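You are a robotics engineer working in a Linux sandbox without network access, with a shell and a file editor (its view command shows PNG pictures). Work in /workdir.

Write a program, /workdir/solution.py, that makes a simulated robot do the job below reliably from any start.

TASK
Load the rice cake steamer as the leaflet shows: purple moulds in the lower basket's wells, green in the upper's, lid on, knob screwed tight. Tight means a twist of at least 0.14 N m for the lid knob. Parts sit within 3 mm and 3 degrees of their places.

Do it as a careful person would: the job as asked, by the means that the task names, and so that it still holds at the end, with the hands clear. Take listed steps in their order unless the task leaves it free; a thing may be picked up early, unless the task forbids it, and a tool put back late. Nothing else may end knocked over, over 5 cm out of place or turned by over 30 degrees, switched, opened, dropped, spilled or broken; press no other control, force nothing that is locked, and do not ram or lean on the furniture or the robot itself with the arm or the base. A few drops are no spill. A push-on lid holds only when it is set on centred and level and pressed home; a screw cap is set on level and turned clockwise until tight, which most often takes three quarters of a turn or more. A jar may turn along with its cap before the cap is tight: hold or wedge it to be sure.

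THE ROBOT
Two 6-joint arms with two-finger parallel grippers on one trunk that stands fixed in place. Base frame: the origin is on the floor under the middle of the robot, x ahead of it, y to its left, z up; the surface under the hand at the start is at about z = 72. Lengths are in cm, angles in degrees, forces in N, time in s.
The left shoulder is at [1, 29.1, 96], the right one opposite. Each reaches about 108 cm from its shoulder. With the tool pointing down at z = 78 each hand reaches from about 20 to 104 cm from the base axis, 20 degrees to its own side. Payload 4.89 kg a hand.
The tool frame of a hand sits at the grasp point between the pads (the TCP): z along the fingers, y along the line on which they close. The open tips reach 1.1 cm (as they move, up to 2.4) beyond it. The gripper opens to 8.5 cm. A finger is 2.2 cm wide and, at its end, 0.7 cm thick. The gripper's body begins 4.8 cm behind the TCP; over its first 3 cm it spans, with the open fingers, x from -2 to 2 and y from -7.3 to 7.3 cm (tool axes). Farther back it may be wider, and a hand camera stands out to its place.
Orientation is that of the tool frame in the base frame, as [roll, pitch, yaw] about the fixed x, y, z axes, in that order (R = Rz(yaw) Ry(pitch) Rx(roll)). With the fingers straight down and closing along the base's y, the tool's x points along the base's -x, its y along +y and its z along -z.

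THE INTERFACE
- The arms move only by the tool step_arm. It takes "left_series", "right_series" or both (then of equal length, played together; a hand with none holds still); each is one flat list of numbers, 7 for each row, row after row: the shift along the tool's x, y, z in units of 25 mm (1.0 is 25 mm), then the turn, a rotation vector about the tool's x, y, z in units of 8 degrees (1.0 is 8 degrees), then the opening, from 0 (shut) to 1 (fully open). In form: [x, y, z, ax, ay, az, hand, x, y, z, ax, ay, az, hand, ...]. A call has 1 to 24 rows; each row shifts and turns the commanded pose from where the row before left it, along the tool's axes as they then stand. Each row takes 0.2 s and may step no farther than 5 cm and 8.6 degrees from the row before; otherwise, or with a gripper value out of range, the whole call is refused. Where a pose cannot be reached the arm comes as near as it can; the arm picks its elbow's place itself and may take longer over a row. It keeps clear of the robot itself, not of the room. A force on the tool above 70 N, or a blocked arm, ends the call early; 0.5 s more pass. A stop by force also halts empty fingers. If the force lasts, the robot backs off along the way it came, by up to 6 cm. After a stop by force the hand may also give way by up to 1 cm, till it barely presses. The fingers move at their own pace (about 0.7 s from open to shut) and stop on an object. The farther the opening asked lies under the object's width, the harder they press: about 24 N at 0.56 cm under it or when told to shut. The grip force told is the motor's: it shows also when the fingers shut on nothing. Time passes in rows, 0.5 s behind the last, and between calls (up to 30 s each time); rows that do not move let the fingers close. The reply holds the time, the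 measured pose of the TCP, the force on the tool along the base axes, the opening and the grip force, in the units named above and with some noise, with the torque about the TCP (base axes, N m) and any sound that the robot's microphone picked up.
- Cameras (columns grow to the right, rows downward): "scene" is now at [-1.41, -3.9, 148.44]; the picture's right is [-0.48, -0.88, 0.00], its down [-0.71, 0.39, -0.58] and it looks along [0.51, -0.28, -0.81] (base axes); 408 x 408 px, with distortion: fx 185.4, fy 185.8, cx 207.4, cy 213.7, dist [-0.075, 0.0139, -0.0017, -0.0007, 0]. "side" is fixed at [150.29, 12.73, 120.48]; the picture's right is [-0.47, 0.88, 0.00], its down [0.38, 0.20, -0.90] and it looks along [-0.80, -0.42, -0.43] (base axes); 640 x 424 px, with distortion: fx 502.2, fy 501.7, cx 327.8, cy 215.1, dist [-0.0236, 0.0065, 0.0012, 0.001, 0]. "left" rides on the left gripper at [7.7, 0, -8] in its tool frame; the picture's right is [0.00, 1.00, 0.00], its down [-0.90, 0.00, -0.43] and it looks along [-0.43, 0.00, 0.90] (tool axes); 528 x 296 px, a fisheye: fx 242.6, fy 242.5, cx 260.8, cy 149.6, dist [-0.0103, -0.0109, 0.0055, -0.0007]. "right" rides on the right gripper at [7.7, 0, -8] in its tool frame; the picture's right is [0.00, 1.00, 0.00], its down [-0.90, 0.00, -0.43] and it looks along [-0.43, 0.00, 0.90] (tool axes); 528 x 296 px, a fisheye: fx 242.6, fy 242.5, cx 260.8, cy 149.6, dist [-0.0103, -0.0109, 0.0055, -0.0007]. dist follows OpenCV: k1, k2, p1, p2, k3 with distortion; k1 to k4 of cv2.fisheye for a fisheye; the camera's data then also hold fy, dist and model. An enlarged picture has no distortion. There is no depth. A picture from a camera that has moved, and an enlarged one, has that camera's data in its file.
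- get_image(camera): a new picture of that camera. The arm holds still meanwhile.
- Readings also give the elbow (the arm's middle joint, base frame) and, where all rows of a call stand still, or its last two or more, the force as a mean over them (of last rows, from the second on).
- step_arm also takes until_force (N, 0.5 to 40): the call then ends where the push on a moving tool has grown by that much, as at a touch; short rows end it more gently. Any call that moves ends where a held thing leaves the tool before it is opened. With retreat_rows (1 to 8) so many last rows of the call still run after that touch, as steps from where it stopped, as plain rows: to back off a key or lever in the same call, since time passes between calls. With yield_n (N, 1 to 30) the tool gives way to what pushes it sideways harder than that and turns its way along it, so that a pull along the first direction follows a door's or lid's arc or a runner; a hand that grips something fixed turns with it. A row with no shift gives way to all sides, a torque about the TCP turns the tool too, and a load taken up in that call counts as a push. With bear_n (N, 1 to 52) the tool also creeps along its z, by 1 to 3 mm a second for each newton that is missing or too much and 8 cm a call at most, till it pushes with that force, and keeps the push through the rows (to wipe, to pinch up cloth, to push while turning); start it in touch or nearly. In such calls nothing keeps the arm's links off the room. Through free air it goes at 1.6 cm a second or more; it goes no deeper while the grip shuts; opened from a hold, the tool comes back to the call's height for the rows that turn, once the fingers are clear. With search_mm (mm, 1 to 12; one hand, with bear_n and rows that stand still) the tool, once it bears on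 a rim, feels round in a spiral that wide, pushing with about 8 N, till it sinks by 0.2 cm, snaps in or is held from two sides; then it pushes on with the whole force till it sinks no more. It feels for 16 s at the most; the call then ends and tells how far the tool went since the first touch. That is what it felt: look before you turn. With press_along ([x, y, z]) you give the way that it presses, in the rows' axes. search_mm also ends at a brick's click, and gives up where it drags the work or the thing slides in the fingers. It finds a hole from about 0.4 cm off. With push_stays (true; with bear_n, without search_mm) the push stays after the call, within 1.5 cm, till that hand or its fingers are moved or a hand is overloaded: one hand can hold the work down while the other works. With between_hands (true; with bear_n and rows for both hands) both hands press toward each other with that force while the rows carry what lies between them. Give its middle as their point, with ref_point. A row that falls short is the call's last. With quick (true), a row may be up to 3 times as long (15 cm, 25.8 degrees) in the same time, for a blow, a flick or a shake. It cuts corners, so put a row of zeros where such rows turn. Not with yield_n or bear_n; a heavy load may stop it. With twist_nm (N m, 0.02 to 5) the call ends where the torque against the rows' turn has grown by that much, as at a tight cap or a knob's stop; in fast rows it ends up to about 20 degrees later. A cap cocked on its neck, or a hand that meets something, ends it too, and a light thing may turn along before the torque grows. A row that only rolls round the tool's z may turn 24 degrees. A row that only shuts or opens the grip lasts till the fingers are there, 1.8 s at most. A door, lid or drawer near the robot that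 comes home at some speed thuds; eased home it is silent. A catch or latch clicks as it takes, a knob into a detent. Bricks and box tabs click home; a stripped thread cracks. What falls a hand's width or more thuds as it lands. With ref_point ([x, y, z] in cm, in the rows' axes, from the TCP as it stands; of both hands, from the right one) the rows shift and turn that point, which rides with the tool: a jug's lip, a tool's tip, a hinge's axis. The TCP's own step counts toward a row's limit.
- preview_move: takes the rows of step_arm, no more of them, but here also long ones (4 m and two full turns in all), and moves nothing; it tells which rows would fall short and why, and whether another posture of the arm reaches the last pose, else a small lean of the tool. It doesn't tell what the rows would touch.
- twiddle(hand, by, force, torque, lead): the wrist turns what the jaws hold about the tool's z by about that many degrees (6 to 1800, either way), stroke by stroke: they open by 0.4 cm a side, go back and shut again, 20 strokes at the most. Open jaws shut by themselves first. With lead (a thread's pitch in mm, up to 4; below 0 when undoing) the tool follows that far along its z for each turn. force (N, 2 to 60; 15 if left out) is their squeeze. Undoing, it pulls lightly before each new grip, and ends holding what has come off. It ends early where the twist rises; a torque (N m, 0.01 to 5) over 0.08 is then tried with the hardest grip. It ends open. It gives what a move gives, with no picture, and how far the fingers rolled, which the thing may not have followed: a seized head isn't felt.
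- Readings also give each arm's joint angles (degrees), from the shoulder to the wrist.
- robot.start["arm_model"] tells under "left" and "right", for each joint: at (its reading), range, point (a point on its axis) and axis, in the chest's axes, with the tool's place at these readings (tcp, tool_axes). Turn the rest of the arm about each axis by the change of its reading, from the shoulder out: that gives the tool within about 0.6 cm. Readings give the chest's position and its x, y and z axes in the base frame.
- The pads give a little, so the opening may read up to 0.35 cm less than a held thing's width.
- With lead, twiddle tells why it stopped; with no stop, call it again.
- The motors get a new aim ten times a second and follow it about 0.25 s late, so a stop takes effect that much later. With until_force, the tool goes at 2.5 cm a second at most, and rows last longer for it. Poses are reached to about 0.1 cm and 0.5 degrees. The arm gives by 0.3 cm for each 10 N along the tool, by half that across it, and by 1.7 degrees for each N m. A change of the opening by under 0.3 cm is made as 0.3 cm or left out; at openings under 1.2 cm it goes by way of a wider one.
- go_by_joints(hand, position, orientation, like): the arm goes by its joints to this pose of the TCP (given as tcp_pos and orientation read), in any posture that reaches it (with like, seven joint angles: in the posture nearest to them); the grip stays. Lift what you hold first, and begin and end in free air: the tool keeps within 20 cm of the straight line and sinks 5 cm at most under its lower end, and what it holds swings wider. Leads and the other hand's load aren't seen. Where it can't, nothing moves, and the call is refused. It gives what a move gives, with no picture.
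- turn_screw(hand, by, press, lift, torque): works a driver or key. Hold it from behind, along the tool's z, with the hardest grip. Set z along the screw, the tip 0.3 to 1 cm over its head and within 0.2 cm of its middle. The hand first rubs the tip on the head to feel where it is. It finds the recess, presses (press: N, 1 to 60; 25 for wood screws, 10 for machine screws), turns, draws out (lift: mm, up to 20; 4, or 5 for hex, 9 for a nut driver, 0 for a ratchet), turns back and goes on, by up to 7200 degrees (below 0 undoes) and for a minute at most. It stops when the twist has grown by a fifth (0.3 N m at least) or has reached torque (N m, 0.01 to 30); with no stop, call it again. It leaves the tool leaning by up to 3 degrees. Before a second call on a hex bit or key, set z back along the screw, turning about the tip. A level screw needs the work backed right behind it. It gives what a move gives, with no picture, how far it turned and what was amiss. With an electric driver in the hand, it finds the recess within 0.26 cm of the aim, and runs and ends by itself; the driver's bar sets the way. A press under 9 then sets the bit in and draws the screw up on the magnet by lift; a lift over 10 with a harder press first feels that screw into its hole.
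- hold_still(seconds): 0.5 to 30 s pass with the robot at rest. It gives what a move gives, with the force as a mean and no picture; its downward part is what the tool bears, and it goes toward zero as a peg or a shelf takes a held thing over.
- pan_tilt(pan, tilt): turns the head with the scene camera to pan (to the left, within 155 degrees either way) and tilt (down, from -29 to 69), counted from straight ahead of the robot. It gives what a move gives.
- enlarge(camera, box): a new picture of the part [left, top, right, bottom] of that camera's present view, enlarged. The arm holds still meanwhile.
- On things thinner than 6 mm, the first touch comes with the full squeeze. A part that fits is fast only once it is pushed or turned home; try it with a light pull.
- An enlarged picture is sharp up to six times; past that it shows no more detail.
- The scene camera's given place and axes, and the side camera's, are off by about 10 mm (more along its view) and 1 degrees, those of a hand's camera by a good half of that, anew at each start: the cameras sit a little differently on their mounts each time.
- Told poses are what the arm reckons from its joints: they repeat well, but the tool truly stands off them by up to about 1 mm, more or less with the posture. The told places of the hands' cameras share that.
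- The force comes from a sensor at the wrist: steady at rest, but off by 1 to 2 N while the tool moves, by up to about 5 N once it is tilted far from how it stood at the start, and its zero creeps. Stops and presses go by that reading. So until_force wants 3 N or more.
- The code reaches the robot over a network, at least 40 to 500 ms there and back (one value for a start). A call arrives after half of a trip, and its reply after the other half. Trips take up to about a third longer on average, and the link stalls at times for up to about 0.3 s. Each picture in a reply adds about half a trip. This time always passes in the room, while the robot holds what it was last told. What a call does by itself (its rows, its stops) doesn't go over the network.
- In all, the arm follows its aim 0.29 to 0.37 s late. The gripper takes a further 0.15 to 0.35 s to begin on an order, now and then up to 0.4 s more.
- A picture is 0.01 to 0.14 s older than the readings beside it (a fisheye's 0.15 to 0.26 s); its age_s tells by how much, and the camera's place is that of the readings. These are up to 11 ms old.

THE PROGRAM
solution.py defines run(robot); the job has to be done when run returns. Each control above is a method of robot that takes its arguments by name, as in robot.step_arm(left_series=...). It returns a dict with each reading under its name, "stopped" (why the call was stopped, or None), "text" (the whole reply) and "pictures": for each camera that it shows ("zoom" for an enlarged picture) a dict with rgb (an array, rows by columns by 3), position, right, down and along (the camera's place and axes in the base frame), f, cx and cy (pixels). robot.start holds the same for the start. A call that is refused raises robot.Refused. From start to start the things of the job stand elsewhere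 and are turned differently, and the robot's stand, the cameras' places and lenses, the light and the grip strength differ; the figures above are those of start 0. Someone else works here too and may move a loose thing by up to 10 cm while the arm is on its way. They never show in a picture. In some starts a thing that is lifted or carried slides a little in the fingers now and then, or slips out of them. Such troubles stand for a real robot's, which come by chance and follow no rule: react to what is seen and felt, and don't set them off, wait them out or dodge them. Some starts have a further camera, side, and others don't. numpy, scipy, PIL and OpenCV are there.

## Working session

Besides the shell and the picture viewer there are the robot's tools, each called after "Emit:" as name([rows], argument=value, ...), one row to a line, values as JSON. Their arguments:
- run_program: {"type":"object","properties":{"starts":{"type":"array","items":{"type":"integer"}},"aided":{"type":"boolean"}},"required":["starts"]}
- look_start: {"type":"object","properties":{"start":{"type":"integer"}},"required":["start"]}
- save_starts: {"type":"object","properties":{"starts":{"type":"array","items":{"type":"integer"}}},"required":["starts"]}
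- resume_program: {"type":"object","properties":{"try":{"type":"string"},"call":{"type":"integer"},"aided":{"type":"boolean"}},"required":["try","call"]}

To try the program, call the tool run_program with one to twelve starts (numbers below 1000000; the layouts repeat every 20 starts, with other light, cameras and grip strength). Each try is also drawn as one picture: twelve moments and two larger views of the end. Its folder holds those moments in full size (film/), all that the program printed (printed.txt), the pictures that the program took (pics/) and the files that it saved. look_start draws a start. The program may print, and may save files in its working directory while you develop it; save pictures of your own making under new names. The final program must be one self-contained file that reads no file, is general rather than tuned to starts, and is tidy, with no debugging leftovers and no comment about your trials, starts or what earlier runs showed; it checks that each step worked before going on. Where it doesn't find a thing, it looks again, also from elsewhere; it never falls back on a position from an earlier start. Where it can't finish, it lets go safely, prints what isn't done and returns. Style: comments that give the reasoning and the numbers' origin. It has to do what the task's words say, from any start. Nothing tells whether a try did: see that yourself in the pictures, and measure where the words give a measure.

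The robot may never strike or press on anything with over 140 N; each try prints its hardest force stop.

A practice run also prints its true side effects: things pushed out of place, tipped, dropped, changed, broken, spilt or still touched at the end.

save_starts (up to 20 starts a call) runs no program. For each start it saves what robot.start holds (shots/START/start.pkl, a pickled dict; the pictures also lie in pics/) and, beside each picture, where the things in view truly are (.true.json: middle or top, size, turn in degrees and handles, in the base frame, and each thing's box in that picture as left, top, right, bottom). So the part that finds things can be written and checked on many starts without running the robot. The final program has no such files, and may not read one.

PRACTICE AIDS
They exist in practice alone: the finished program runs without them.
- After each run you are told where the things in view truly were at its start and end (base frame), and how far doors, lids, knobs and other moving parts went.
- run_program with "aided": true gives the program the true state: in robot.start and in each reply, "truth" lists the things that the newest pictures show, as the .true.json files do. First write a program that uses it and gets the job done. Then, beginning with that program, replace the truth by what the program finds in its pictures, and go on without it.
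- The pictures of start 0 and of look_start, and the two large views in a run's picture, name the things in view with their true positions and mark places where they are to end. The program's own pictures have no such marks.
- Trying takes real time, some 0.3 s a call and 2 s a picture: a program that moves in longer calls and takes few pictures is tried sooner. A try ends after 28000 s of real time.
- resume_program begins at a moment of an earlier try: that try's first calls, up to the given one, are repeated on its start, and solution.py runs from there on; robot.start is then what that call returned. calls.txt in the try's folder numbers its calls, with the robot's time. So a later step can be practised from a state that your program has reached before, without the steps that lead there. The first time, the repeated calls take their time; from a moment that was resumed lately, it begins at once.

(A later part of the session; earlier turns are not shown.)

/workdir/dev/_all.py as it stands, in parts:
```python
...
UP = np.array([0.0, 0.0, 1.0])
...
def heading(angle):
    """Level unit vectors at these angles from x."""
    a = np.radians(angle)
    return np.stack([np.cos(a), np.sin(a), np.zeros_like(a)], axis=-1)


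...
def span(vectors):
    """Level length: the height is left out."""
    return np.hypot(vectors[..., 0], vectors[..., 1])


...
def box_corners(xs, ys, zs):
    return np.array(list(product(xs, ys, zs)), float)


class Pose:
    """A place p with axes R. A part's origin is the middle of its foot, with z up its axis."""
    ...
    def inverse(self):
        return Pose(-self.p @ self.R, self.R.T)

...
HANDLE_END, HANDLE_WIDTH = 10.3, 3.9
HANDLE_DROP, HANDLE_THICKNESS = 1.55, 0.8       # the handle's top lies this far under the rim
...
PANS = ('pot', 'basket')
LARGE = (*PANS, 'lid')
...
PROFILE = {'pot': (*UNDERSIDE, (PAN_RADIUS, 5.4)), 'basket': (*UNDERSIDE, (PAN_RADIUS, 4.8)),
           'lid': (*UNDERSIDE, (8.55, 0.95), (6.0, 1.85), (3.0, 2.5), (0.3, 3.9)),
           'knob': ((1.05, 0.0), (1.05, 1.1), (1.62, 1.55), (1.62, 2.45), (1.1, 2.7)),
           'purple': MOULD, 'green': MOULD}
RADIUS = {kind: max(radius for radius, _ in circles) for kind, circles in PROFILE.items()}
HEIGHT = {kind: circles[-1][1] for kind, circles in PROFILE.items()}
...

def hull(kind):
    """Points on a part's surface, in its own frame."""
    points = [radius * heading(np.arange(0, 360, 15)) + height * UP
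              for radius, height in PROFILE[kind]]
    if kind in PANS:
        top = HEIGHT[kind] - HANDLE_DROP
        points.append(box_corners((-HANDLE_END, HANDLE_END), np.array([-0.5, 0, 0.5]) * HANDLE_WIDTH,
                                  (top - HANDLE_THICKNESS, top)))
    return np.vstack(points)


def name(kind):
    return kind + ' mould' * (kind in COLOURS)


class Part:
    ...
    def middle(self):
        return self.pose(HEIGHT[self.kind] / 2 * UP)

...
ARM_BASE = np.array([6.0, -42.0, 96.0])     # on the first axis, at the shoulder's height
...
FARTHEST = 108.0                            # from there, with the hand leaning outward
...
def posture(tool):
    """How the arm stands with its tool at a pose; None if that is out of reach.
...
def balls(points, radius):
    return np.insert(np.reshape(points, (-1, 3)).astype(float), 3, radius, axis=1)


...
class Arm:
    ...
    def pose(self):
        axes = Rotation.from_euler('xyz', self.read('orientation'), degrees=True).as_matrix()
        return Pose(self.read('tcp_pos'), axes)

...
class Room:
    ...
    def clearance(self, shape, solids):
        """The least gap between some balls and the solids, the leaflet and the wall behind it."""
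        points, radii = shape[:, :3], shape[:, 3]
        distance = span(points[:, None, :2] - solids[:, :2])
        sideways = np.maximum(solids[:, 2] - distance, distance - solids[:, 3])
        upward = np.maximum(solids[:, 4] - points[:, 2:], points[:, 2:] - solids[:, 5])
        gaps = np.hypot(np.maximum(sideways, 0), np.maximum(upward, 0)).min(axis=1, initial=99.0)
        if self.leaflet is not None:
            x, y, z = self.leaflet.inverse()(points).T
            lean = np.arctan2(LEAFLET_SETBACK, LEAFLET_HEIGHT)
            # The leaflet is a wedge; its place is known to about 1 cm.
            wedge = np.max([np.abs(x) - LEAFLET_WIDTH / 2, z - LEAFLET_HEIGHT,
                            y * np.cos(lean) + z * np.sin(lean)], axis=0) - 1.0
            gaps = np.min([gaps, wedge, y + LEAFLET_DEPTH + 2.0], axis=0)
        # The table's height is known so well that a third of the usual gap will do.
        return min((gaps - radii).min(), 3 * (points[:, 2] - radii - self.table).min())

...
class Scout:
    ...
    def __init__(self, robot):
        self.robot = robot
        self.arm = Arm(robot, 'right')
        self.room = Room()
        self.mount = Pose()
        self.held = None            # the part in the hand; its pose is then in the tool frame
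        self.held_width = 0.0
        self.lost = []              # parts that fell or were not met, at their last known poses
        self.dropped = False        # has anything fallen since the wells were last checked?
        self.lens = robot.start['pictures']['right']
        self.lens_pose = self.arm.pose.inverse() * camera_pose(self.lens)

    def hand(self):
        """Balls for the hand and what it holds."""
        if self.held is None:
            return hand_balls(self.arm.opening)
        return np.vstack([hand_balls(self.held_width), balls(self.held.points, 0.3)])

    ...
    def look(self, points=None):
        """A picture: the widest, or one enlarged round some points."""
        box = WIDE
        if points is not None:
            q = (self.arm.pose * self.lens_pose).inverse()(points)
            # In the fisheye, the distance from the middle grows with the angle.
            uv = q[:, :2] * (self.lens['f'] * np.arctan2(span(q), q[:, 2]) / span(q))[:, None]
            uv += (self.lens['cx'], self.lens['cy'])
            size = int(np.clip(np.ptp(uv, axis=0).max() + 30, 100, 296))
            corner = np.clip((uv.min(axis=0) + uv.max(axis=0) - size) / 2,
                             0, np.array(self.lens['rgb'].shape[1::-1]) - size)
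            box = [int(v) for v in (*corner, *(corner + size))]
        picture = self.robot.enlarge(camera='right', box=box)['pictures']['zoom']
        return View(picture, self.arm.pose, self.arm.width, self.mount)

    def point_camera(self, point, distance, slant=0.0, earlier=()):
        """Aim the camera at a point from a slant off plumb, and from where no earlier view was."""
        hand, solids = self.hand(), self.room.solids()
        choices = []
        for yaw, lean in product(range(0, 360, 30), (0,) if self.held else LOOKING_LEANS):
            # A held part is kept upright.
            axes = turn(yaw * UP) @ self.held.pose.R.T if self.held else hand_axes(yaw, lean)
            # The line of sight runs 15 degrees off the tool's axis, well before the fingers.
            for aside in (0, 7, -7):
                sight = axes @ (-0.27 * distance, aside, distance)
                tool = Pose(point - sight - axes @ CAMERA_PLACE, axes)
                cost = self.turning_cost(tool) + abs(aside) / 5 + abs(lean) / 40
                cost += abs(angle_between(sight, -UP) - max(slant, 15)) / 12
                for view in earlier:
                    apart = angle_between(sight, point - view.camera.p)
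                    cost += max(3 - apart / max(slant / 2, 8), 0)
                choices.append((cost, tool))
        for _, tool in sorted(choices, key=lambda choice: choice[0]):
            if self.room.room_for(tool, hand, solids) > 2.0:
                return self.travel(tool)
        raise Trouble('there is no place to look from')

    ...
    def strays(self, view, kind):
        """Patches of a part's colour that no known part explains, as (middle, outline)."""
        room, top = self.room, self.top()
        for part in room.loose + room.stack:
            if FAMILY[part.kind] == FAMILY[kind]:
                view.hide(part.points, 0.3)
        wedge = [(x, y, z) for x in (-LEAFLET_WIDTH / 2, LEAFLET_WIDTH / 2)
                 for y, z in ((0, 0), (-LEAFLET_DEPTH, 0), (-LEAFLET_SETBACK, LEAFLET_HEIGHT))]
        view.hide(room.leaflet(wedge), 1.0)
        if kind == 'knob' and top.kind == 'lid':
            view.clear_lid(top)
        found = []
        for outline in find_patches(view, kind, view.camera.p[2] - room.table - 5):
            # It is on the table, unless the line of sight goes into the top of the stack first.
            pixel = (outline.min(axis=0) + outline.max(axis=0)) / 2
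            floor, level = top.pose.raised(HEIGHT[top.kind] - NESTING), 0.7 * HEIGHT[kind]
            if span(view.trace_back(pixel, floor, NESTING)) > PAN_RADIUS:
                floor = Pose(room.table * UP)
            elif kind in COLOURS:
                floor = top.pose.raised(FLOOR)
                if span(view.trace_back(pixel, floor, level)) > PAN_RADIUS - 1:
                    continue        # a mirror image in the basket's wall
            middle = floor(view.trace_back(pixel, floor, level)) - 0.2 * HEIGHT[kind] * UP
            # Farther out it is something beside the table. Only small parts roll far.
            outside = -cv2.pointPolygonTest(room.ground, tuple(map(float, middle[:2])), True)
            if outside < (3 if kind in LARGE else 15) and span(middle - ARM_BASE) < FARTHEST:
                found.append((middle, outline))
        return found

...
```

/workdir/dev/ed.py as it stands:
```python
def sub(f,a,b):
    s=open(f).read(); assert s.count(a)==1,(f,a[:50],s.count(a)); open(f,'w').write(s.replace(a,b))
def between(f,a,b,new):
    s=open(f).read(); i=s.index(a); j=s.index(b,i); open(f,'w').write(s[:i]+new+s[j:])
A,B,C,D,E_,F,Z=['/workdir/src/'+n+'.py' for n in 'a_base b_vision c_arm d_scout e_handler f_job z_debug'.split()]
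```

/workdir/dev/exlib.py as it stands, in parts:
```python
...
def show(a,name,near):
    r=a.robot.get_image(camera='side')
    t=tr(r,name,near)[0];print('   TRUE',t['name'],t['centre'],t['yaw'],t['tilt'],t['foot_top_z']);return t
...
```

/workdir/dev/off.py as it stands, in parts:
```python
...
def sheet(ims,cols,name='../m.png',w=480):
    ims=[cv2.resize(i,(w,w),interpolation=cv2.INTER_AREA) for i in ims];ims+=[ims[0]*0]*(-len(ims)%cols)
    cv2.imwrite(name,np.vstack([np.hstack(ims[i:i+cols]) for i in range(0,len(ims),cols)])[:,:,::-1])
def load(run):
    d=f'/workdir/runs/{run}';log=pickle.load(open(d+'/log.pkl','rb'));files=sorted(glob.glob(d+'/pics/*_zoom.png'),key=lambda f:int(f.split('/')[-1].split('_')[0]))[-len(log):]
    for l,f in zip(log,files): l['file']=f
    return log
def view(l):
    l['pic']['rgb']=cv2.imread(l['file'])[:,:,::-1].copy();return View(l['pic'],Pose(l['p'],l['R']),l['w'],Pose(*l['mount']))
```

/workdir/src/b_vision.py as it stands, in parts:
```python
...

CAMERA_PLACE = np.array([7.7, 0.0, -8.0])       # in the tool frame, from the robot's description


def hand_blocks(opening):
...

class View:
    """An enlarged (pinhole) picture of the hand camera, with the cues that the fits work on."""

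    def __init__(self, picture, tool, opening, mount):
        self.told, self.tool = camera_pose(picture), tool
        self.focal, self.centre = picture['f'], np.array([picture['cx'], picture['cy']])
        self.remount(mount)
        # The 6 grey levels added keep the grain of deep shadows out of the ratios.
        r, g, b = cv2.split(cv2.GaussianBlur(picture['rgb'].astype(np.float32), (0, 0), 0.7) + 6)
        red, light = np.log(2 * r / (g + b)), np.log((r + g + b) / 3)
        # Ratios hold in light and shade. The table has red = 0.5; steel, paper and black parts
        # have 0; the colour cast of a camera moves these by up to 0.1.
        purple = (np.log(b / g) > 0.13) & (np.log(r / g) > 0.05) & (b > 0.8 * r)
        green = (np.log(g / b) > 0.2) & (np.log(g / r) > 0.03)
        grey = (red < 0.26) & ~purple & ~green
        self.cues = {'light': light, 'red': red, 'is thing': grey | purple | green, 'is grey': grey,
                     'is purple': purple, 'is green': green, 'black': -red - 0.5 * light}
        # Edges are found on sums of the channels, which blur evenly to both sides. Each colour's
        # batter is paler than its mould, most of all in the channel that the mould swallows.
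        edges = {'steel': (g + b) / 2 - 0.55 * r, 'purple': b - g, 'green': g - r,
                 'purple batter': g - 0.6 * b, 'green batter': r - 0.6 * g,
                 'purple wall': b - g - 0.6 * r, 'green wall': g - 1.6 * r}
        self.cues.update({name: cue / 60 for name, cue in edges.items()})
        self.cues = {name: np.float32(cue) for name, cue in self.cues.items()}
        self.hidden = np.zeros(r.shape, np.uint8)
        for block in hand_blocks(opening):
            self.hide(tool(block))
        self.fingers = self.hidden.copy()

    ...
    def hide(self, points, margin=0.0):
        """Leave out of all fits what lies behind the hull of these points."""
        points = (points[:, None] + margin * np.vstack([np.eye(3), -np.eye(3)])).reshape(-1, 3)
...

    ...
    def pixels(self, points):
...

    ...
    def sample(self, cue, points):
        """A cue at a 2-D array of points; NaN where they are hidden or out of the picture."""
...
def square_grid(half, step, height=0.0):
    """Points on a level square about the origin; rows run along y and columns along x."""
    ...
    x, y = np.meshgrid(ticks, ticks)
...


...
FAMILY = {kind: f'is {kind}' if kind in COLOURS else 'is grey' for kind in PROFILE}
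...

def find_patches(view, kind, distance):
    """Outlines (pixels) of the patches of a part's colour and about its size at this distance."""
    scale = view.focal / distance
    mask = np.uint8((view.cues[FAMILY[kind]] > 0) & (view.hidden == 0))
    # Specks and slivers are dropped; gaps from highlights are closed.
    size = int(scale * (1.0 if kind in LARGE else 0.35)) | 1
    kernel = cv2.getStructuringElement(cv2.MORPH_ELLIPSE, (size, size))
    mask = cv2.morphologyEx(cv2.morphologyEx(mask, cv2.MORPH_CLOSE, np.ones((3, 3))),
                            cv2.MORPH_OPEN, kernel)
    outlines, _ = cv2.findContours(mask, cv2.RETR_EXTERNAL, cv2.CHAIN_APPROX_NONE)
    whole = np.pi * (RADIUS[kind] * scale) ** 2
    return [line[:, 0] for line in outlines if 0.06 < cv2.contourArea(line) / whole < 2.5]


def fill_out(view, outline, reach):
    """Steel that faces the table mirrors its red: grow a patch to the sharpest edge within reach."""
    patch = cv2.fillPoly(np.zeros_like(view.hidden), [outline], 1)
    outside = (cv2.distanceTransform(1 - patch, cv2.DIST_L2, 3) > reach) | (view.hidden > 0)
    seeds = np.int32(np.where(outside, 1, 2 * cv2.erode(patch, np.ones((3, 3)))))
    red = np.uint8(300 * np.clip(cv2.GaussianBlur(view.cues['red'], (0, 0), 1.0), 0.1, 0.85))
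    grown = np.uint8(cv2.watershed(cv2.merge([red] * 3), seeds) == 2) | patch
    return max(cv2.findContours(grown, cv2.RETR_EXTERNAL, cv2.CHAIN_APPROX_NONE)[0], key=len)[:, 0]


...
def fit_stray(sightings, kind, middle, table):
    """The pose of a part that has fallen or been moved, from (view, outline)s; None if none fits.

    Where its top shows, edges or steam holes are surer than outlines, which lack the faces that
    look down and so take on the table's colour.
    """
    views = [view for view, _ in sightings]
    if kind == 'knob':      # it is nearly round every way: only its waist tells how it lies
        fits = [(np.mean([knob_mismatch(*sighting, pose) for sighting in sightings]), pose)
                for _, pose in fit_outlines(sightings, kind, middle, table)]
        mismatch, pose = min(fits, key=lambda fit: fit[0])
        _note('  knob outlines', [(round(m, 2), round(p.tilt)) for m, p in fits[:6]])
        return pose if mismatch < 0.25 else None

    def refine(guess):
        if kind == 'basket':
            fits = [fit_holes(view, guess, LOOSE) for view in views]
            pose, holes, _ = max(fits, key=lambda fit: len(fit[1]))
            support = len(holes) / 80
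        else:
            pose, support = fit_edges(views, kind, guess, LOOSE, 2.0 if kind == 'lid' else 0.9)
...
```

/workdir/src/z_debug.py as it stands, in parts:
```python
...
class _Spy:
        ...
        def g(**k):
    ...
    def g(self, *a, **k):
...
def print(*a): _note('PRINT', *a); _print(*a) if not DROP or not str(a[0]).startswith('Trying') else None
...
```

```bash
cd /workdir/dev && cat > t28.py <<'EOF'
from t16 import *
ims=[]
for a in sys.argv[1:]:
    run,ns=a.split(':');L=load(run)
    for n in map(int,ns.split(',')):
        l=min(L,key=lambda l:abs(l['n']-n));v=view(l);t=np.array([t for t in l['truth'] if t['name']=='lid knob'][0]['centre'])
        c=tuple(map(float,v.pixels(t)));r=int(4.5*v.focal/np.linalg.norm(t-v.camera.p))
        im=cv2.convertScaleAbs(l['pic']['rgb'],alpha=2.5);cs,_=cv2.findContours(np.uint8(v.cues['is grey']>0),cv2.RETR_LIST,cv2.CHAIN_APPROX_NONE)
        ims.append(cv2.getRectSubPix(im,(2*r,2*r),c));red=np.uint8(np.clip(v.cues['red']*400,0,255));red=cv2.merge([red]*3);cv2.drawContours(red,cs,-1,(0,255,0),1);ims.append(cv2.getRectSubPix(red,(2*r,2*r),c))
        print(n,r,np.median(v.cues['red']),np.median(v.cues['light']))
sheet(ims,6,w=220)
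EOF
python3 t28.py 026_start123:603,750,849 026_start124:351 026_start129:318,322
```

```text
603 39 0.34864986 3.9854872
750 40 -0.016032925 4.2586555
849 39 0.34221452 4.1786094
351 39 0.08377583 3.7947524
318 171 0.012073061 3.9225821
322 156 0.02371675 4.2312074
```

View /workdir/m.png

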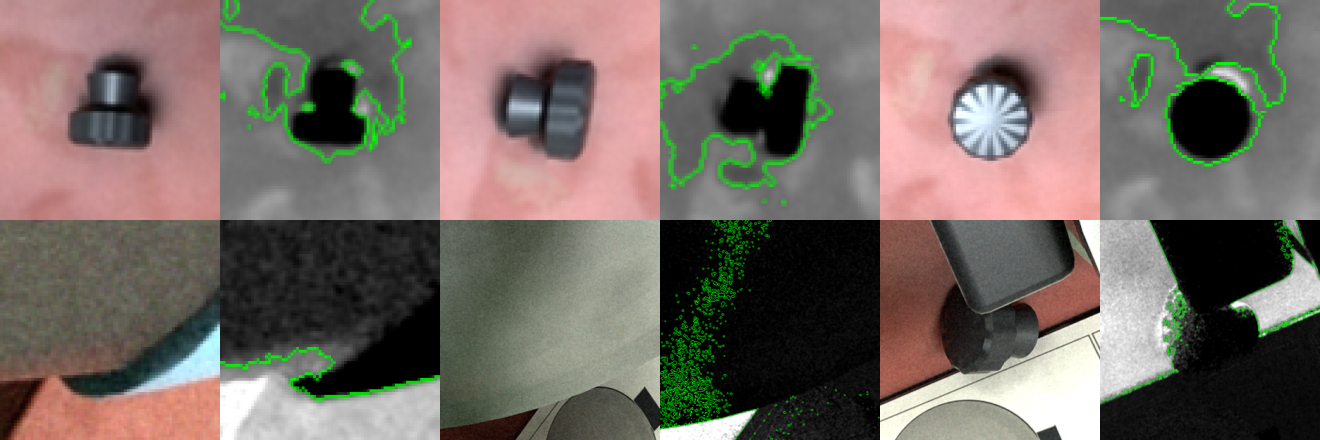

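```bash
cd /workdir/dev && cat > t29.py <<'EOF'
from off import *
import os
for d in sorted(glob.glob('/workdir/runs/02[1-6]_start*')):
    run=os.path.basename(d)
    if run[:3] in('025','024') or not os.path.exists(d+'/log.pkl'): continue
    L=load(run);S=[l for l in L if l['leaflet'] is not None and l['ground'] is not None][0];lf=Pose(*S['leaflet'])
    tab=[];pap=[];st=[];ratio=[]
    for l in L[:12]:
        v=view(l);g=square_grid(40,0.5)+(70,-26,72);g=g[(abs(g[:,0,1]+26)<16)]
        for k,p,Rm,_ in S['parts']: v.hide(Part(k,Pose(p,Rm)).points,1.0)
        r=v.sample('red',g);tab+=list(r[np.isfinite(r)]);
        x,t=np.meshgrid(np.linspace(-19,19,40),np.linspace(.05,.9,20));r=v.sample('red',lf(np.stack([x,-13.5*t,26.5*t],-1)));pap+=list(r[np.isfinite(r)])
    v=view(L[0]);r=v.cues['red'];fin=np.median(r[(v.fingers>0)&(r<.2)])
    a=np.concatenate([view(l).cues['red'][::4,::4].ravel() for l in L[:1]]);ot=cv2.threshold(np.uint8(np.clip((a+.2)*255,0,255)),0,1,cv2.THRESH_OTSU)[0]/255-.2
    print(run,'table',np.percentile(tab,[2,10,50,90]),'paper',np.percentile(pap,[50,90]),'fingers',round(fin,2),'otsu',round(ot,2),'hi',np.median(a[a>.2]).round(2),'lo',np.median(a[a<.2]).round(2))
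EOF
python3 t29.py
```

```text
021_start11 table [0.03 0.37 0.48 0.58] paper [0.04 0.06] fingers 0.04 otsu 0.24 hi 0.45 lo 0.01
021_start12 table [0.05 0.4  0.5  0.61] paper [0.05 0.06] fingers 0.04 otsu 0.24 hi 0.46 lo 0.02
021_start13 table [0.06 0.42 0.51 0.62] paper [0.07 0.09] fingers 0.06 otsu 0.26 hi 0.48 lo 0.04
021_start15 table [-0.02  0.01  0.42  0.53] paper [-0.02 -0.  ] fingers -0.03 otsu 0.17 hi 0.42 lo -0.05
021_start17 table [0.13 0.45 0.53 0.64] paper [0.08 0.1 ] fingers 0.07 otsu 0.27 hi 0.5 lo 0.05
021_start18 table [0.04 0.06 0.47 0.59] paper [0.04 0.06] fingers 0.02 otsu 0.22 hi 0.46 lo -0.01
021_start2 table [0.04 0.41 0.51 0.62] paper [0.06 0.08] fingers 0.05 otsu 0.25 hi 0.48 lo 0.03
021_start3 table [0.02 0.38 0.47 0.59] paper [0.03 0.05] fingers 0.03 otsu 0.22 hi 0.45 lo -0.01
022_start0 table [0.34 0.45 0.53 0.67] paper [0.1  0.12] fingers 0.09 otsu 0.29 hi 0.5 lo 0.07
022_start14 table [0.38 0.42 0.5  0.59] paper [0.06 0.07] fingers 0.05 otsu 0.24 hi 0.47 lo 0.02
022_start16 table [0.44 0.49 0.57 0.66] paper [0.11 0.13] fingers 0.08 otsu 0.3 hi 0.53 lo 0.07
022_start5 table [0.42 0.46 0.54 0.65] paper [0.1  0.12] fingers 0.08 otsu 0.29 hi 0.51 lo 0.07
022_start6 table [0.44 0.49 0.58 0.69] paper [0.12 0.14] fingers 0.09 otsu 0.31 hi 0.54 lo 0.09
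022_start8 table [0.4  0.44 0.51 0.61] paper [0.06 0.09] fingers 0.06 otsu 0.25 hi 0.47 lo 0.03
023_start100 table [0.29 0.42 0.5  0.61] paper [0.06 0.08] fingers 0.05 otsu 0.25 hi 0.46 lo 0.02
023_start101 table [0.41 0.47 0.55 0.65] paper [0.09 0.11] fingers 0.07 otsu 0.28 hi 0.51 lo 0.06
023_start102 table [0.4  0.45 0.53 0.63] paper [0.08 0.09] fingers 0.07 otsu 0.27 hi 0.49 lo 0.04
023_start103 table [0.4  0.44 0.52 0.62] paper [0.08 0.09] fingers 0.06 otsu 0.27 hi 0.5 lo 0.04
023_start104 table [0.35 0.4  0.48 0.58] paper [0.04 0.05] fingers 0.02 otsu 0.22 hi 0.45 lo 0.01
023_start105 table [0.37 0.41 0.49 0.6 ] paper [0.05 0.07] fingers 0.04 otsu 0.24 hi 0.46 lo 0.01
023_start106 table [0.39 0.44 0.52 0.64] paper [0.08 0.1 ] fingers 0.05 otsu 0.27 hi 0.5 lo 0.05
023_start107 table [0.32 0.37 0.45 0.57] paper [0.01 0.02] fingers -0.0 otsu 0.19 hi 0.41 lo -0.02
023_start108 table [0.29 0.35 0.43 0.54] paper [-0.02 -0.  ] fingers -0.03 otsu 0.17 hi 0.39 lo -0.05
023_start109 table [0.11 0.18 0.53 0.66] paper [0.11 0.13] fingers 0.1 otsu 0.3 hi 0.52 lo 0.07
023_start110 table [0.35 0.4  0.49 0.6 ] paper [0.04 0.05] fingers 0.03 otsu 0.23 hi 0.45 lo 0.01
023_start111 table [0.09 0.45 0.59 0.68] paper [0.14 0.17] fingers 0.1 otsu 0.33 hi 0.55 lo 0.11
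026_start120 table [0.38 0.45 0.53 0.65] paper [0.09 0.1 ] fingers 0.08 otsu 0.27 hi 0.5 lo 0.05
026_start121 table [0.34 0.4  0.48 0.58] paper [0.03 0.04] fingers 0.02 otsu 0.22 hi 0.44 lo 0.0
026_start122 table [0.3  0.35 0.42 0.54] paper [-0.02 -0.01] fingers -0.02 otsu 0.17 hi 0.39 lo -0.05
026_start123 table [0.24 0.3  0.38 0.48] paper [-0.05 -0.03] fingers -0.05 otsu 0.14 hi 0.37 lo -0.07
026_start124 table [0.48 0.52 0.6  0.71] paper [0.14 0.17] fingers 0.12 otsu 0.34 hi 0.57 lo 0.11
026_start129 table [0.04 0.13 0.47 0.59] paper [0.03 0.05] fingers 0.02 otsu 0.22 hi 0.46 lo -0.01
```

```bash
cd /workdir/dev && cat > t30.py <<'EOF'
from off import *
import os
def est(rgb):
    im=cv2.GaussianBlur(rgb.astype(np.float32),(0,0),2).reshape(-1,3);im=im[(im.min(1)>40)&(im.max(1)<235)]
    c=np.log(im/im[:,1:2]);m=np.zeros(3)
    for w in (0.25,0.15,0.08): m=np.median(c[np.abs(c-m).max(1)<w],axis=0)
    return m[[0,2]],(np.abs(c-m).max(1)<w).sum()
D=[]
for d in sorted(glob.glob('/workdir/runs/02[1-6]_start*')):
    run=os.path.basename(d)
    if run[:3] in('025','024') or not os.path.exists(d+'/log.pkl'): continue
    L=load(run);S=[l for l in L if l['leaflet'] is not None and l['ground'] is not None][0];lf=Pose(*S['leaflet']);pap=[]
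    for l in L[:4]:
        v=view(l);im=l['pic']['rgb'].astype(np.float32)+.5;v.cues['a']=np.log(im[...,0]/im[...,1]);v.cues['b']=np.log(im[...,2]/im[...,1])
        x,t=np.meshgrid(np.linspace(-19,19,40),np.linspace(.05,.9,20));P=lf(np.stack([x,-13.5*t,26.5*t],-1));pap.append(np.stack([v.sample(k,P).ravel() for k in 'ab'],1))
    pap=np.nanmedian(np.vstack(pap),0);f=glob.glob(d+'/pics/*right.png')
    e,n=est(L[0]['pic']['rgb']);e2=est(cv2.imread(sorted(f)[0])[:,:,::-1]) if f else None
    D.append(np.r_[pap,e-pap,(e2[0]-pap) if f else [0,0],e2[1] if f else 0])
D=np.array(D);print(len(D));print(np.percentile(D,[0,10,50,90,100],axis=0).round(3))
EOF
python3 t30.py; ls ../runs/026_start123/pics | head -5
```

```text
32
[[   -0.06    -0.19    -0.02     0.01    -0.04    -0.    9650.  ]
 [   -0.03    -0.11    -0.02     0.01    -0.02     0.01 14273.4 ]
 [    0.02    -0.08    -0.01     0.01    -0.01     0.02 19447.5 ]
 [    0.06    -0.04    -0.01     0.01    -0.       0.05 45688.4 ]
 [    0.08    -0.      -0.       0.04     0.01     0.06 52463.  ]]
000_left.json
000_left.png
000_right.json
000_right.png
000_scene.json
```

```bash
cd /workdir/dev && cat > e15.py <<'EOF'
from ed import *
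sub(B,'''class View:
''','''def white_balance(rgb):
    """Gains that take out a camera's colour cast, from the nearly grey pixels of a picture."""
    pixels = cv2.GaussianBlur(rgb.astype(np.float32), (0, 0), 2).reshape(-1, 3)
    pixels = pixels[(pixels.min(axis=1) > 40) & (pixels.max(axis=1) < 235)]
    tints, cast = np.log(pixels / pixels[:, 1:2]), LAMP_TINT
    for width in (0.25, 0.15, 0.08):
        near = np.abs(tints - cast).max(axis=1) < width
        if near.sum() > 500:
            cast = np.median(tints[near], axis=0)
    return np.float32(np.exp(LAMP_TINT - cast))


class View:
''')
sub(B,"""# in the tool frame, from the robot's description
""","""# in the tool frame, from the robot's description
LAMP_TINT = np.array([0.01, 0.0, -0.07])        # of steel and paper in warm light: log(rgb / g)
""")
sub(B,"def __init__(self, picture, tool, opening, mount):","def __init__(self, picture, tool, opening, mount, gains):")
sub(B,"cv2.GaussianBlur(picture['rgb'].astype(np.float32), (0, 0), 0.7) + 6","cv2.GaussianBlur(picture['rgb'] * gains, (0, 0), 0.7) + 6")
sub(B,"""        # Ratios hold in light and shade. The table has red = 0.5; steel, paper and black parts
        # have 0; the colour cast of a camera moves these by up to 0.1.
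""","""        # Ratios hold in light and shade. The table has red = 0.5, and 0.35 where it shines; steel,
        # paper and black parts have 0.05.
""")
sub(D,"""        return View(picture, self.arm.pose, self.arm.width, self.mount)
""","""        if self.gains is None:
            self.gains = white_balance(picture['rgb'])
        return View(picture, self.arm.pose, self.arm.width, self.mount, self.gains)
""")
sub(D,"""        self.mount = Pose()
""","""        self.mount = Pose()         # the camera's errors of place and of colour
        self.gains = None
""")
between(B,"def find_patches(","def fill_out(",'''def find_patches(view, kind, distance):
    """Outlines (pixels) of the patches of a part's colour, at about this distance."""
    mask = np.uint8((view.cues[FAMILY[kind]] > 0) & (view.hidden == 0))
    # Specks and slivers are dropped; gaps from highlights are closed.
    size = int(view.focal / distance * (1.0 if kind in LARGE else 0.35)) | 1
    kernel = cv2.getStructuringElement(cv2.MORPH_ELLIPSE, (size, size))
    mask = cv2.morphologyEx(cv2.morphologyEx(mask, cv2.MORPH_CLOSE, np.ones((3, 3))),
                            cv2.MORPH_OPEN, kernel)
    return [line[:, 0] for line in cv2.findContours(mask, cv2.RETR_EXTERNAL, cv2.CHAIN_APPROX_NONE)[0]]


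def fits_size(view, outline, kind, middle):
    """Could this patch be a part at that place? Of steel on edge, only a sliver may show."""
    across = 2 * RADIUS[kind] * view.focal / view.camera.inverse()(middle)[2]
    short, long = sorted(np.array(cv2.minAreaRect(outline)[1]) / across)
    area = cv2.contourArea(outline) / (np.pi / 4 * across ** 2)
    return 0.06 < area < 2.5 if kind in LARGE else area > 0.25 and short > 0.4 and long < 1.6


''')
sub(D,"""            if outside < (3 if kind in LARGE else 15) and span(middle - ARM_BASE) < FARTHEST:
""","""            if (outside < (3 if kind in LARGE else 15) and span(middle - ARM_BASE) < FARTHEST
                    and fits_size(view, outline, kind, middle)):
""")
sub('off.py',"    for l,f in zip(log,files): l['file']=f\n","    for l,f in zip(log,files): l['file']=f\n    g=white_balance(cv2.imread(log[0]['file'])[:,:,::-1])\n    for l in log: l['gains']=g\n")
sub('off.py',"l['w'],Pose(*l['mount']))","l['w'],Pose(*l['mount']),l['gains'])")
EOF
python3 e15.py && python3 t29.py | awk 'NR%4==0' | cut -c1-90; python3 t27.py
```

```text
021_start15 table [0.06 0.08 0.49 0.6 ] paper [0.06 0.07] fingers 0.01 otsu 0.24 hi 0.48 l
021_start3 table [0.07 0.42 0.52 0.63] paper [0.08 0.09] fingers 0.06 otsu 0.26 hi 0.49 lo
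022_start5 table [0.38 0.43 0.51 0.62] paper [0.06 0.08] fingers 0.06 otsu 0.26 hi 0.48 lo
023_start101 table [0.38 0.43 0.51 0.62] paper [0.05 0.07] fingers 0.05 otsu 0.25 hi 0.48 
023_start105 table [0.38 0.43 0.51 0.62] paper [0.06 0.08] fingers 0.05 otsu 0.25 hi 0.47 
023_start109 table [0.06 0.12 0.48 0.61] paper [0.06 0.08] fingers 0.05 otsu 0.25 hi 0.47 
026_start121 table [0.36 0.42 0.51 0.61] paper [0.06 0.07] fingers 0.05 otsu 0.24 hi 0.47 
026_start129 table [0.06 0.14 0.49 0.61] paper [0.05 0.07] fingers 0.04 otsu 0.24 hi 0.48 
True 198
[[ 0.46  2.66  1.6  -1.6   0.  ]
 [ 0.51  2.79  2.08 -1.    0.  ]
 [ 0.58  2.86  2.28 -0.81  0.  ]
 [ 0.75  3.14  2.8  -0.55  0.  ]
 [ 0.97  3.67  3.11 -0.27  0.31]
 [ 1.27  4.32  3.27  0.09  0.38]
 [ 1.45  5.15  3.69  0.37  0.49]]
False 105
[[ 0.25  1.98  1.3  -2.21  0.  ]
 [ 0.26  2.06  1.36 -2.08  0.  ]
 [ 0.27  2.36  1.44 -1.89  0.  ]
 [ 0.47  3.39  2.05  0.01  0.  ]
 [ 1.12  4.95  3.51  0.26  0.36]
 [ 1.49  5.12  4.2   0.41  0.45]
 [ 1.8   5.15  4.7   0.68  0.68]]
missed [('120', 309, 1, [60.0, -42.0, 73.0]), ('120', 329, 1, [60.0, -42.0, 73.0]), ('120', 331, 1, [60.0, -42.0, 73.0]), ('120', 343, 1, [60.0, -42.0, 73.0]), ('120', 347, 1, [60.0, -42.0, 73.0]), ('120', 351, 1, [60.0, -42.0, 73.0]), ('120', 353, 1, [60.0, -42.0, 73.0]), ('120', 365, 1, [60.0, -42.0, 73.0]), ('120', 369, 1, [60.0, -42.0, 73.0]), ('120', 373, 1, [60.0, -42.0, 73.0]), ('120', 375, 1, [60.0, -42.0, 73.0]), ('120', 387, 1, [60.0, -42.0, 73.0]), ('120', 391, 1, [60.0, -42.0, 73.0]), ('120', 395, 1, [60.0, -42.0, 73.0]), ('120', 397, 1, [60.0, -42.0, 73.0]), ('120', 409, 1, [60.0, -42.0, 73.0]), ('120', 413, 1, [60.0, -42.0, 73.0]), ('122', 562, 0, [59.0, -25.0, 73.0]), ('122', 731, 0, [68.0, -30.0, 89.0]), ('123', 406, 1, [44.0, -11.0, 73.0]), ('123',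 513, 0, [55.0, -36.0, 74.0]), ('124', 351, 0, [25.0, -37.0, 74.0]), ('124', 353, 0, [25.0, -37.0, 74.0]), ('129', 318, 0, [62.0, -37.0, 74.0]), ('129', 322, 0, [62.0, -37.0, 74.0]), ('129', 332, 0, [62.0, -37.0, 74.0]), ('129', 344, 0, [62.0, -37.0, 74.0]), ('129', 366, 0, [62.0, -37.0, 74.0]), ('129', 388, 0, [62.0, -37.0, 74.0]), ('129', 402, 1, [62.0, -37.0, 74.0]), ('129', 412, 0, [62.0, -37.0, 74.0]), ('121', 441, 0, [60.0, -26.0, 73.0]), ('121', 463, 1, [63.0, -26.0, 74.0]), ('121', 481, 0, [63.0, -26.0, 74.0]), ('121', 528, 0, [60.0, -23.0, 74.0]), ('121', 552, 1, [60.0, -23.0, 74.0]), ('121', 554, 0, [60.0, -23.0, 74.0]), ('121', 579, 0, [61.0, -22.0, 74.0]), ('121', 581, 0, [61.0, -22.0, 74.0]), ('121', 603, 0, [61.0, -22.0, 74.0])]
```

```bash
cd /workdir/dev && python3 t28.py 026_start122:562,731 026_start123:513 024_start121:441,481,528
```

```text
562 173 0.006724407 3.7259994
731 159 0.017200112 4.393704
513 177 0.12067812 3.8627424
441 175 0.01615787 4.2302194
481 177 0.44614863 4.26897
528 176 0.5538044 4.0817933
```

View /workdir/m.png

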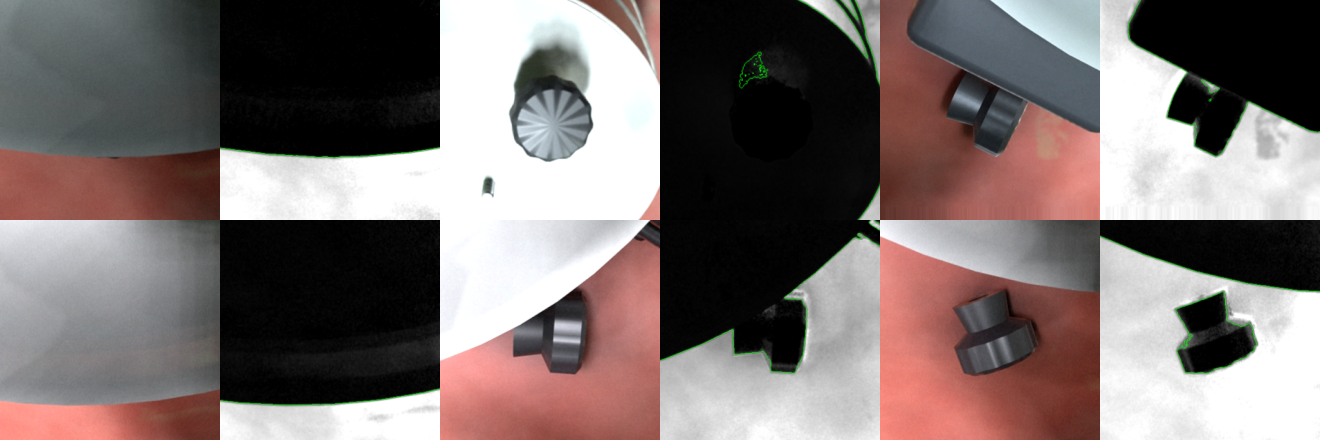

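```bash
cd /workdir/dev && cat > e16.py <<'EOF'
from ed import *
between(A,"def hull(kind):","def name(",'''def pieces(kind):
    """Points on a part's convex pieces, in its own frame: the body, and a bar for the handles."""
    body = np.vstack([radius * heading(np.arange(0, 360, 15)) + height * UP
                      for radius, height in PROFILE[kind]])
    top = HEIGHT[kind] - HANDLE_DROP
    bar = box_corners((-HANDLE_END, HANDLE_END), (-HANDLE_WIDTH / 2, 0, HANDLE_WIDTH / 2),
                      (top - HANDLE_THICKNESS, top))
    return [body, bar] if kind in PANS else [body]


def hull(kind):
    return np.vstack(pieces(kind))


''')
sub(D,"""                view.hide(part.points, 0.3)
""","""                for piece in pieces(part.kind):
                    view.hide(part.pose(piece), 0.3)
""")
sub(D,"""                for view in earlier:
""","""                line = balls(np.linspace(point - 0.2 * sight, point - sight, 9), 1.5)
                cost += 5 * (self.room.clearance(line, solids) < 0)
                for view in earlier:
""")
sub(C,"""            # The leaflet is a wedge; its place is known to about 1 cm.
""","""            # The leaflet is a wedge. A knob may roll right up to it, so little is kept in hand.
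""")
sub(C,"axis=0) - 1.0","axis=0) - 0.3")
EOF
python3 e16.py && python3 t27.py | tail -1 | cut -c1-900; python3 t16.py -v 026_start122 2>&1 | grep -B1 -E " (504|767) knob" | cut -c1-220
```

```text
missed [('120', 309, 1, [60.0, -42.0, 73.0]), ('120', 329, 1, [60.0, -42.0, 73.0]), ('120', 331, 1, [60.0, -42.0, 73.0]), ('120', 343, 1, [60.0, -42.0, 73.0]), ('120', 347, 1, [60.0, -42.0, 73.0]), ('120', 351, 1, [60.0, -42.0, 73.0]), ('120', 353, 1, [60.0, -42.0, 73.0]), ('120', 365, 1, [60.0, -42.0, 73.0]), ('120', 369, 1, [60.0, -42.0, 73.0]), ('120', 373, 1, [60.0, -42.0, 73.0]), ('120', 375, 1, [60.0, -42.0, 73.0]), ('120', 387, 1, [60.0, -42.0, 73.0]), ('120', 391, 1, [60.0, -42.0, 73.0]), ('120', 395, 1, [60.0, -42.0, 73.0]), ('120', 397, 1, [60.0, -42.0, 73.0]), ('120', 409, 1, [60.0, -42.0, 73.0]), ('120', 413, 1, [60.0, -42.0, 73.0]), ('122', 562, 0, [59.0, -25.0, 73.0]), ('122', 731, 0, [68.0, -30.0, 89.0]), ('123', 406, 1, [44.0, -11.0, 73.0]), ('123', 513, 0, [55.0, -36.0, 74.0]), ('124', 351, 0, [25.0, -37.0, 74.0]), ('124', 353, 0, [25.0, -37.0, 74.0]), ('129', 318, 0, [6
        knob outlines [(np.float64(0.2), 166), (np.float64(0.26), 115), (np.float64(0.29), 106), (np.float64(0.24), 34), (np.float64(0.29), 113), (np.float64(0.32), 91)]
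026_start122 504 knob [ 69.41 -32.71  89.68] err [ 0.01 -0.01  0.68] tilt 166.2 6 yaw  0.4 s
--
        knob outlines [(np.float64(0.24), 20), (np.float64(0.29), 47), (np.float64(0.25), 173), (np.float64(0.33), 99), (np.float64(0.31), 106), (np.float64(0.31), 106)]
026_start122 767 knob [ 67.96 -30.09  88.71] err [ 0.06 -0.09  0.11] tilt 20.1 16 yaw  0.4 s
```

```bash
cd /workdir/dev && cat > e17.py <<'EOF'
from ed import *
sub(B,"""    if kind == 'knob':      # it is nearly round every way: only its waist tells how it lies
""","""    # The knob is nearly round every way, and only its waist tells how it lies. On the lid's dome
    # its mirror image spoils the outline, but there it can only have stayed by standing.
    if kind == 'knob' and middle[2] < table + HEIGHT['pot']:
""")
sub(B,"mismatch < 0.25","mismatch < 0.22")
EOF
python3 e17.py; python3 t16.py -v 026_start122 2>&1 | grep -B4 -E " (504|767) knob" | cut -c1-220
```

```text
026_start122 461 knob NONE
026_start122 475 knob NONE
026_start122 490 knob NONE
        refine knob [ 68.43 -32.73  88.15] 0 -> [ 69.59 -32.73  87.68] 5.8 0.97
026_start122 504 knob [ 69.45 -32.7   89.03] err [0.05 0.   0.03] tilt 5.8 6 yaw  0.1 s
--
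        refine knob [ 67.54 -29.07  88.15] 0 -> [ 67.62 -29.51  87.25] 14.7 0.81
026_start122 739 knob [ 67.78 -29.81  88.55] err [-0.12  0.19 -0.05] tilt 14.7 16 yaw  0.2 s
026_start122 753 knob NONE
        refine knob [ 67.49 -30.77  88.15] 0 -> [ 67.91 -30.29  87.22] 8.0 0.83
026_start122 767 knob [ 67.86 -30.1   88.56] err [-0.04 -0.1  -0.04] tilt 8.0 16 yaw  0.2 s
```

```bash
cd /workdir && cat > solution.py <<'EOF'
def run(robot):
    print('\n'.join(l for l in robot.start['text'].split('\n') if 'right' in l)[:1200])
EOF
cd dev; python3 - <<'EOF'
from off import *
for l in load('026_start124'):
    if 322<=l['n']<=342: print(l['n'],l['tag'],l['p'],l['R'][:,2],l['R'][:,0],posture(Pose(l['p'],l['R'])) and round(posture(Pose(l['p'],l['R'])).roll))
EOF
sed -n '326,336p' ../runs/026_start124/calls.txt
```

```text
323 find/track_down [ 55.26 -41.69  87.33] [-0.  0. -1.] [ 0.5  -0.87 -0.  ] -135
325 find/track_down [ 43.08 -44.96  87.46] [-0. -0. -1.] [ 0. -1.  0.] -116
327 find/track_down [ 55.33 -41.6   87.35] [-0.22  0.13 -0.97] [ 0.84 -0.48 -0.26] -168
329 <genexpr>/sweep [ 37.99 -28.   107.98] [ 0.01 -0.   -1.  ] [-1.    0.   -0.01] 1
334 find/track_down [ 24.11 -37.15 101.03] [-0.  0. -1.] [-1. -0.  0.] -31
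339 <genexpr>/sweep [ 38.02 -28.05 108.03] [ 0.  0. -1.] [-1.  0. -0.] 1
341 find/track_down [ 24.3  -36.51 100.99] [ 0.01  0.   -1.  ] [-0.87  0.5  -0.01] 2
326 542.2 s step_arm
327 542.3 s enlarge
328 547.4 s step_arm
329 547.5 s enlarge
330 549.9 s step_arm
331 550.8 s step_arm
332 552.5 s step_arm
333 554.4 s step_arm
334 554.5 s enlarge
335 555.8 s step_arm
336 556.7 s step_arm
```

Emit:
resume_program(try="026_start124", call=330)

```text
start 124: the program ran to its end; ended at 550 s after 0 calls; force stops 0; side effects: none; picture: runs/027_start124/film.png
truly, at the start (base frame, cm): steamer pot middle [72.0, -32.7, 74.7], turned -180.0 degrees; steamer basket middle [96.5, -35.2, 74.4], turned 140.0 degrees; purple cake mould middle [72.6, -12.1, 73.4], turned -112.0 degrees; purple cake mould middle [93.3, -16.4, 73.4], turned 138.0 degrees; purple cake mould middle [75.7, -19.2, 73.4], turned -58.0 degrees; purple cake mould middle [84.5, -12.8, 73.4], turned -98.0 degrees; purple cake mould middle [55.5, -15.8, 73.4], turned -162.0 degrees; steamer basket middle [48.5, -35.9, 74.4], turned -142.0 degrees; green cake mould middle [30.9, -14.0, 73.4], turned 138.0 degrees; green cake mould middle [62.2, -12.6, 73.4], turned 119.0 degrees; green cake mould middle [43.5, -18.0, 73.4], turned 152.0 degrees; green cake mould middle [30.7, -32.2, 73.4], turned -80.0 degrees; green cake mould middle [39.2, -10.8, 73.4], turned 150.0 degrees; steamer lid middle [107.2, -19.7, 73.9], turned -180.0 degrees; lid knob middle [28.9, -23.8, 73.4], turned -107.0 degrees; steamer leaflet middle [72.0, -53.8, 85.3], turned -180.0 degrees
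truly, at the end (base frame, cm): steamer pot middle [72.0, -32.7, 74.7], turned -180.0 degrees; steamer basket middle [72.1, -32.7, 79.1], turned -180.0 degrees; purple cake mould middle [69.5, -28.9, 78.5], turned -51.0 degrees; purple cake mould middle [72.2, -37.3, 78.5], turned 159.0 degrees; purple cake mould middle [74.9, -29.0, 78.5], turned -88.0 degrees; purple cake mould middle [76.6, -34.0, 78.5], turned 161.0 degrees; purple cake mould middle [67.8, -34.0, 78.5], turned -112.0 degrees; steamer basket middle [72.1, -32.7, 83.2], turned -180.0 degrees; green cake mould middle [69.4, -29.1, 82.6], turned 28.0 degrees; green cake mould middle [72.1, -37.4, 82.6], turned 159.0 degrees; green cake mould middle [74.8, -29.0, 82.6], turned -148.0 degrees; green cake mould middle [67.8, -34.2, 82.6], turned -30.0 degrees; green cake mould middle [76.6, -34.2, 82.6], turned -140.0 degrees; steamer lid middle [72.1, -32.8, 86.8], turned 159.0 degrees; lid knob middle [25.1, -37.2, 73.5], turned 169.0 degrees
right_tcp_pos: [23.58, -44.55, 100.99]
right_orientation: [-179.9, 0.1, 150.7]
right_force: [0.0, 0.5, 0.8]
right_torque: [-0.08, 0.0, 0.0]
right_gripper_width: 8.48
right_grasp_force: 0.0
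right_joint angles: [-57.3, -60.0, 0.0, 138.4, 78.5, 90.0, -28.0]
right_elbow: [-13.31, -10.59, 117.3]
right hand out of reach, approached as far as the arm can: row 7 (row 7: the arm would meet the robot's body; short by 0.7 cm and 1.0 degrees)
right joints allow a turn about the tool's z of: [70.0, -10.0]
```

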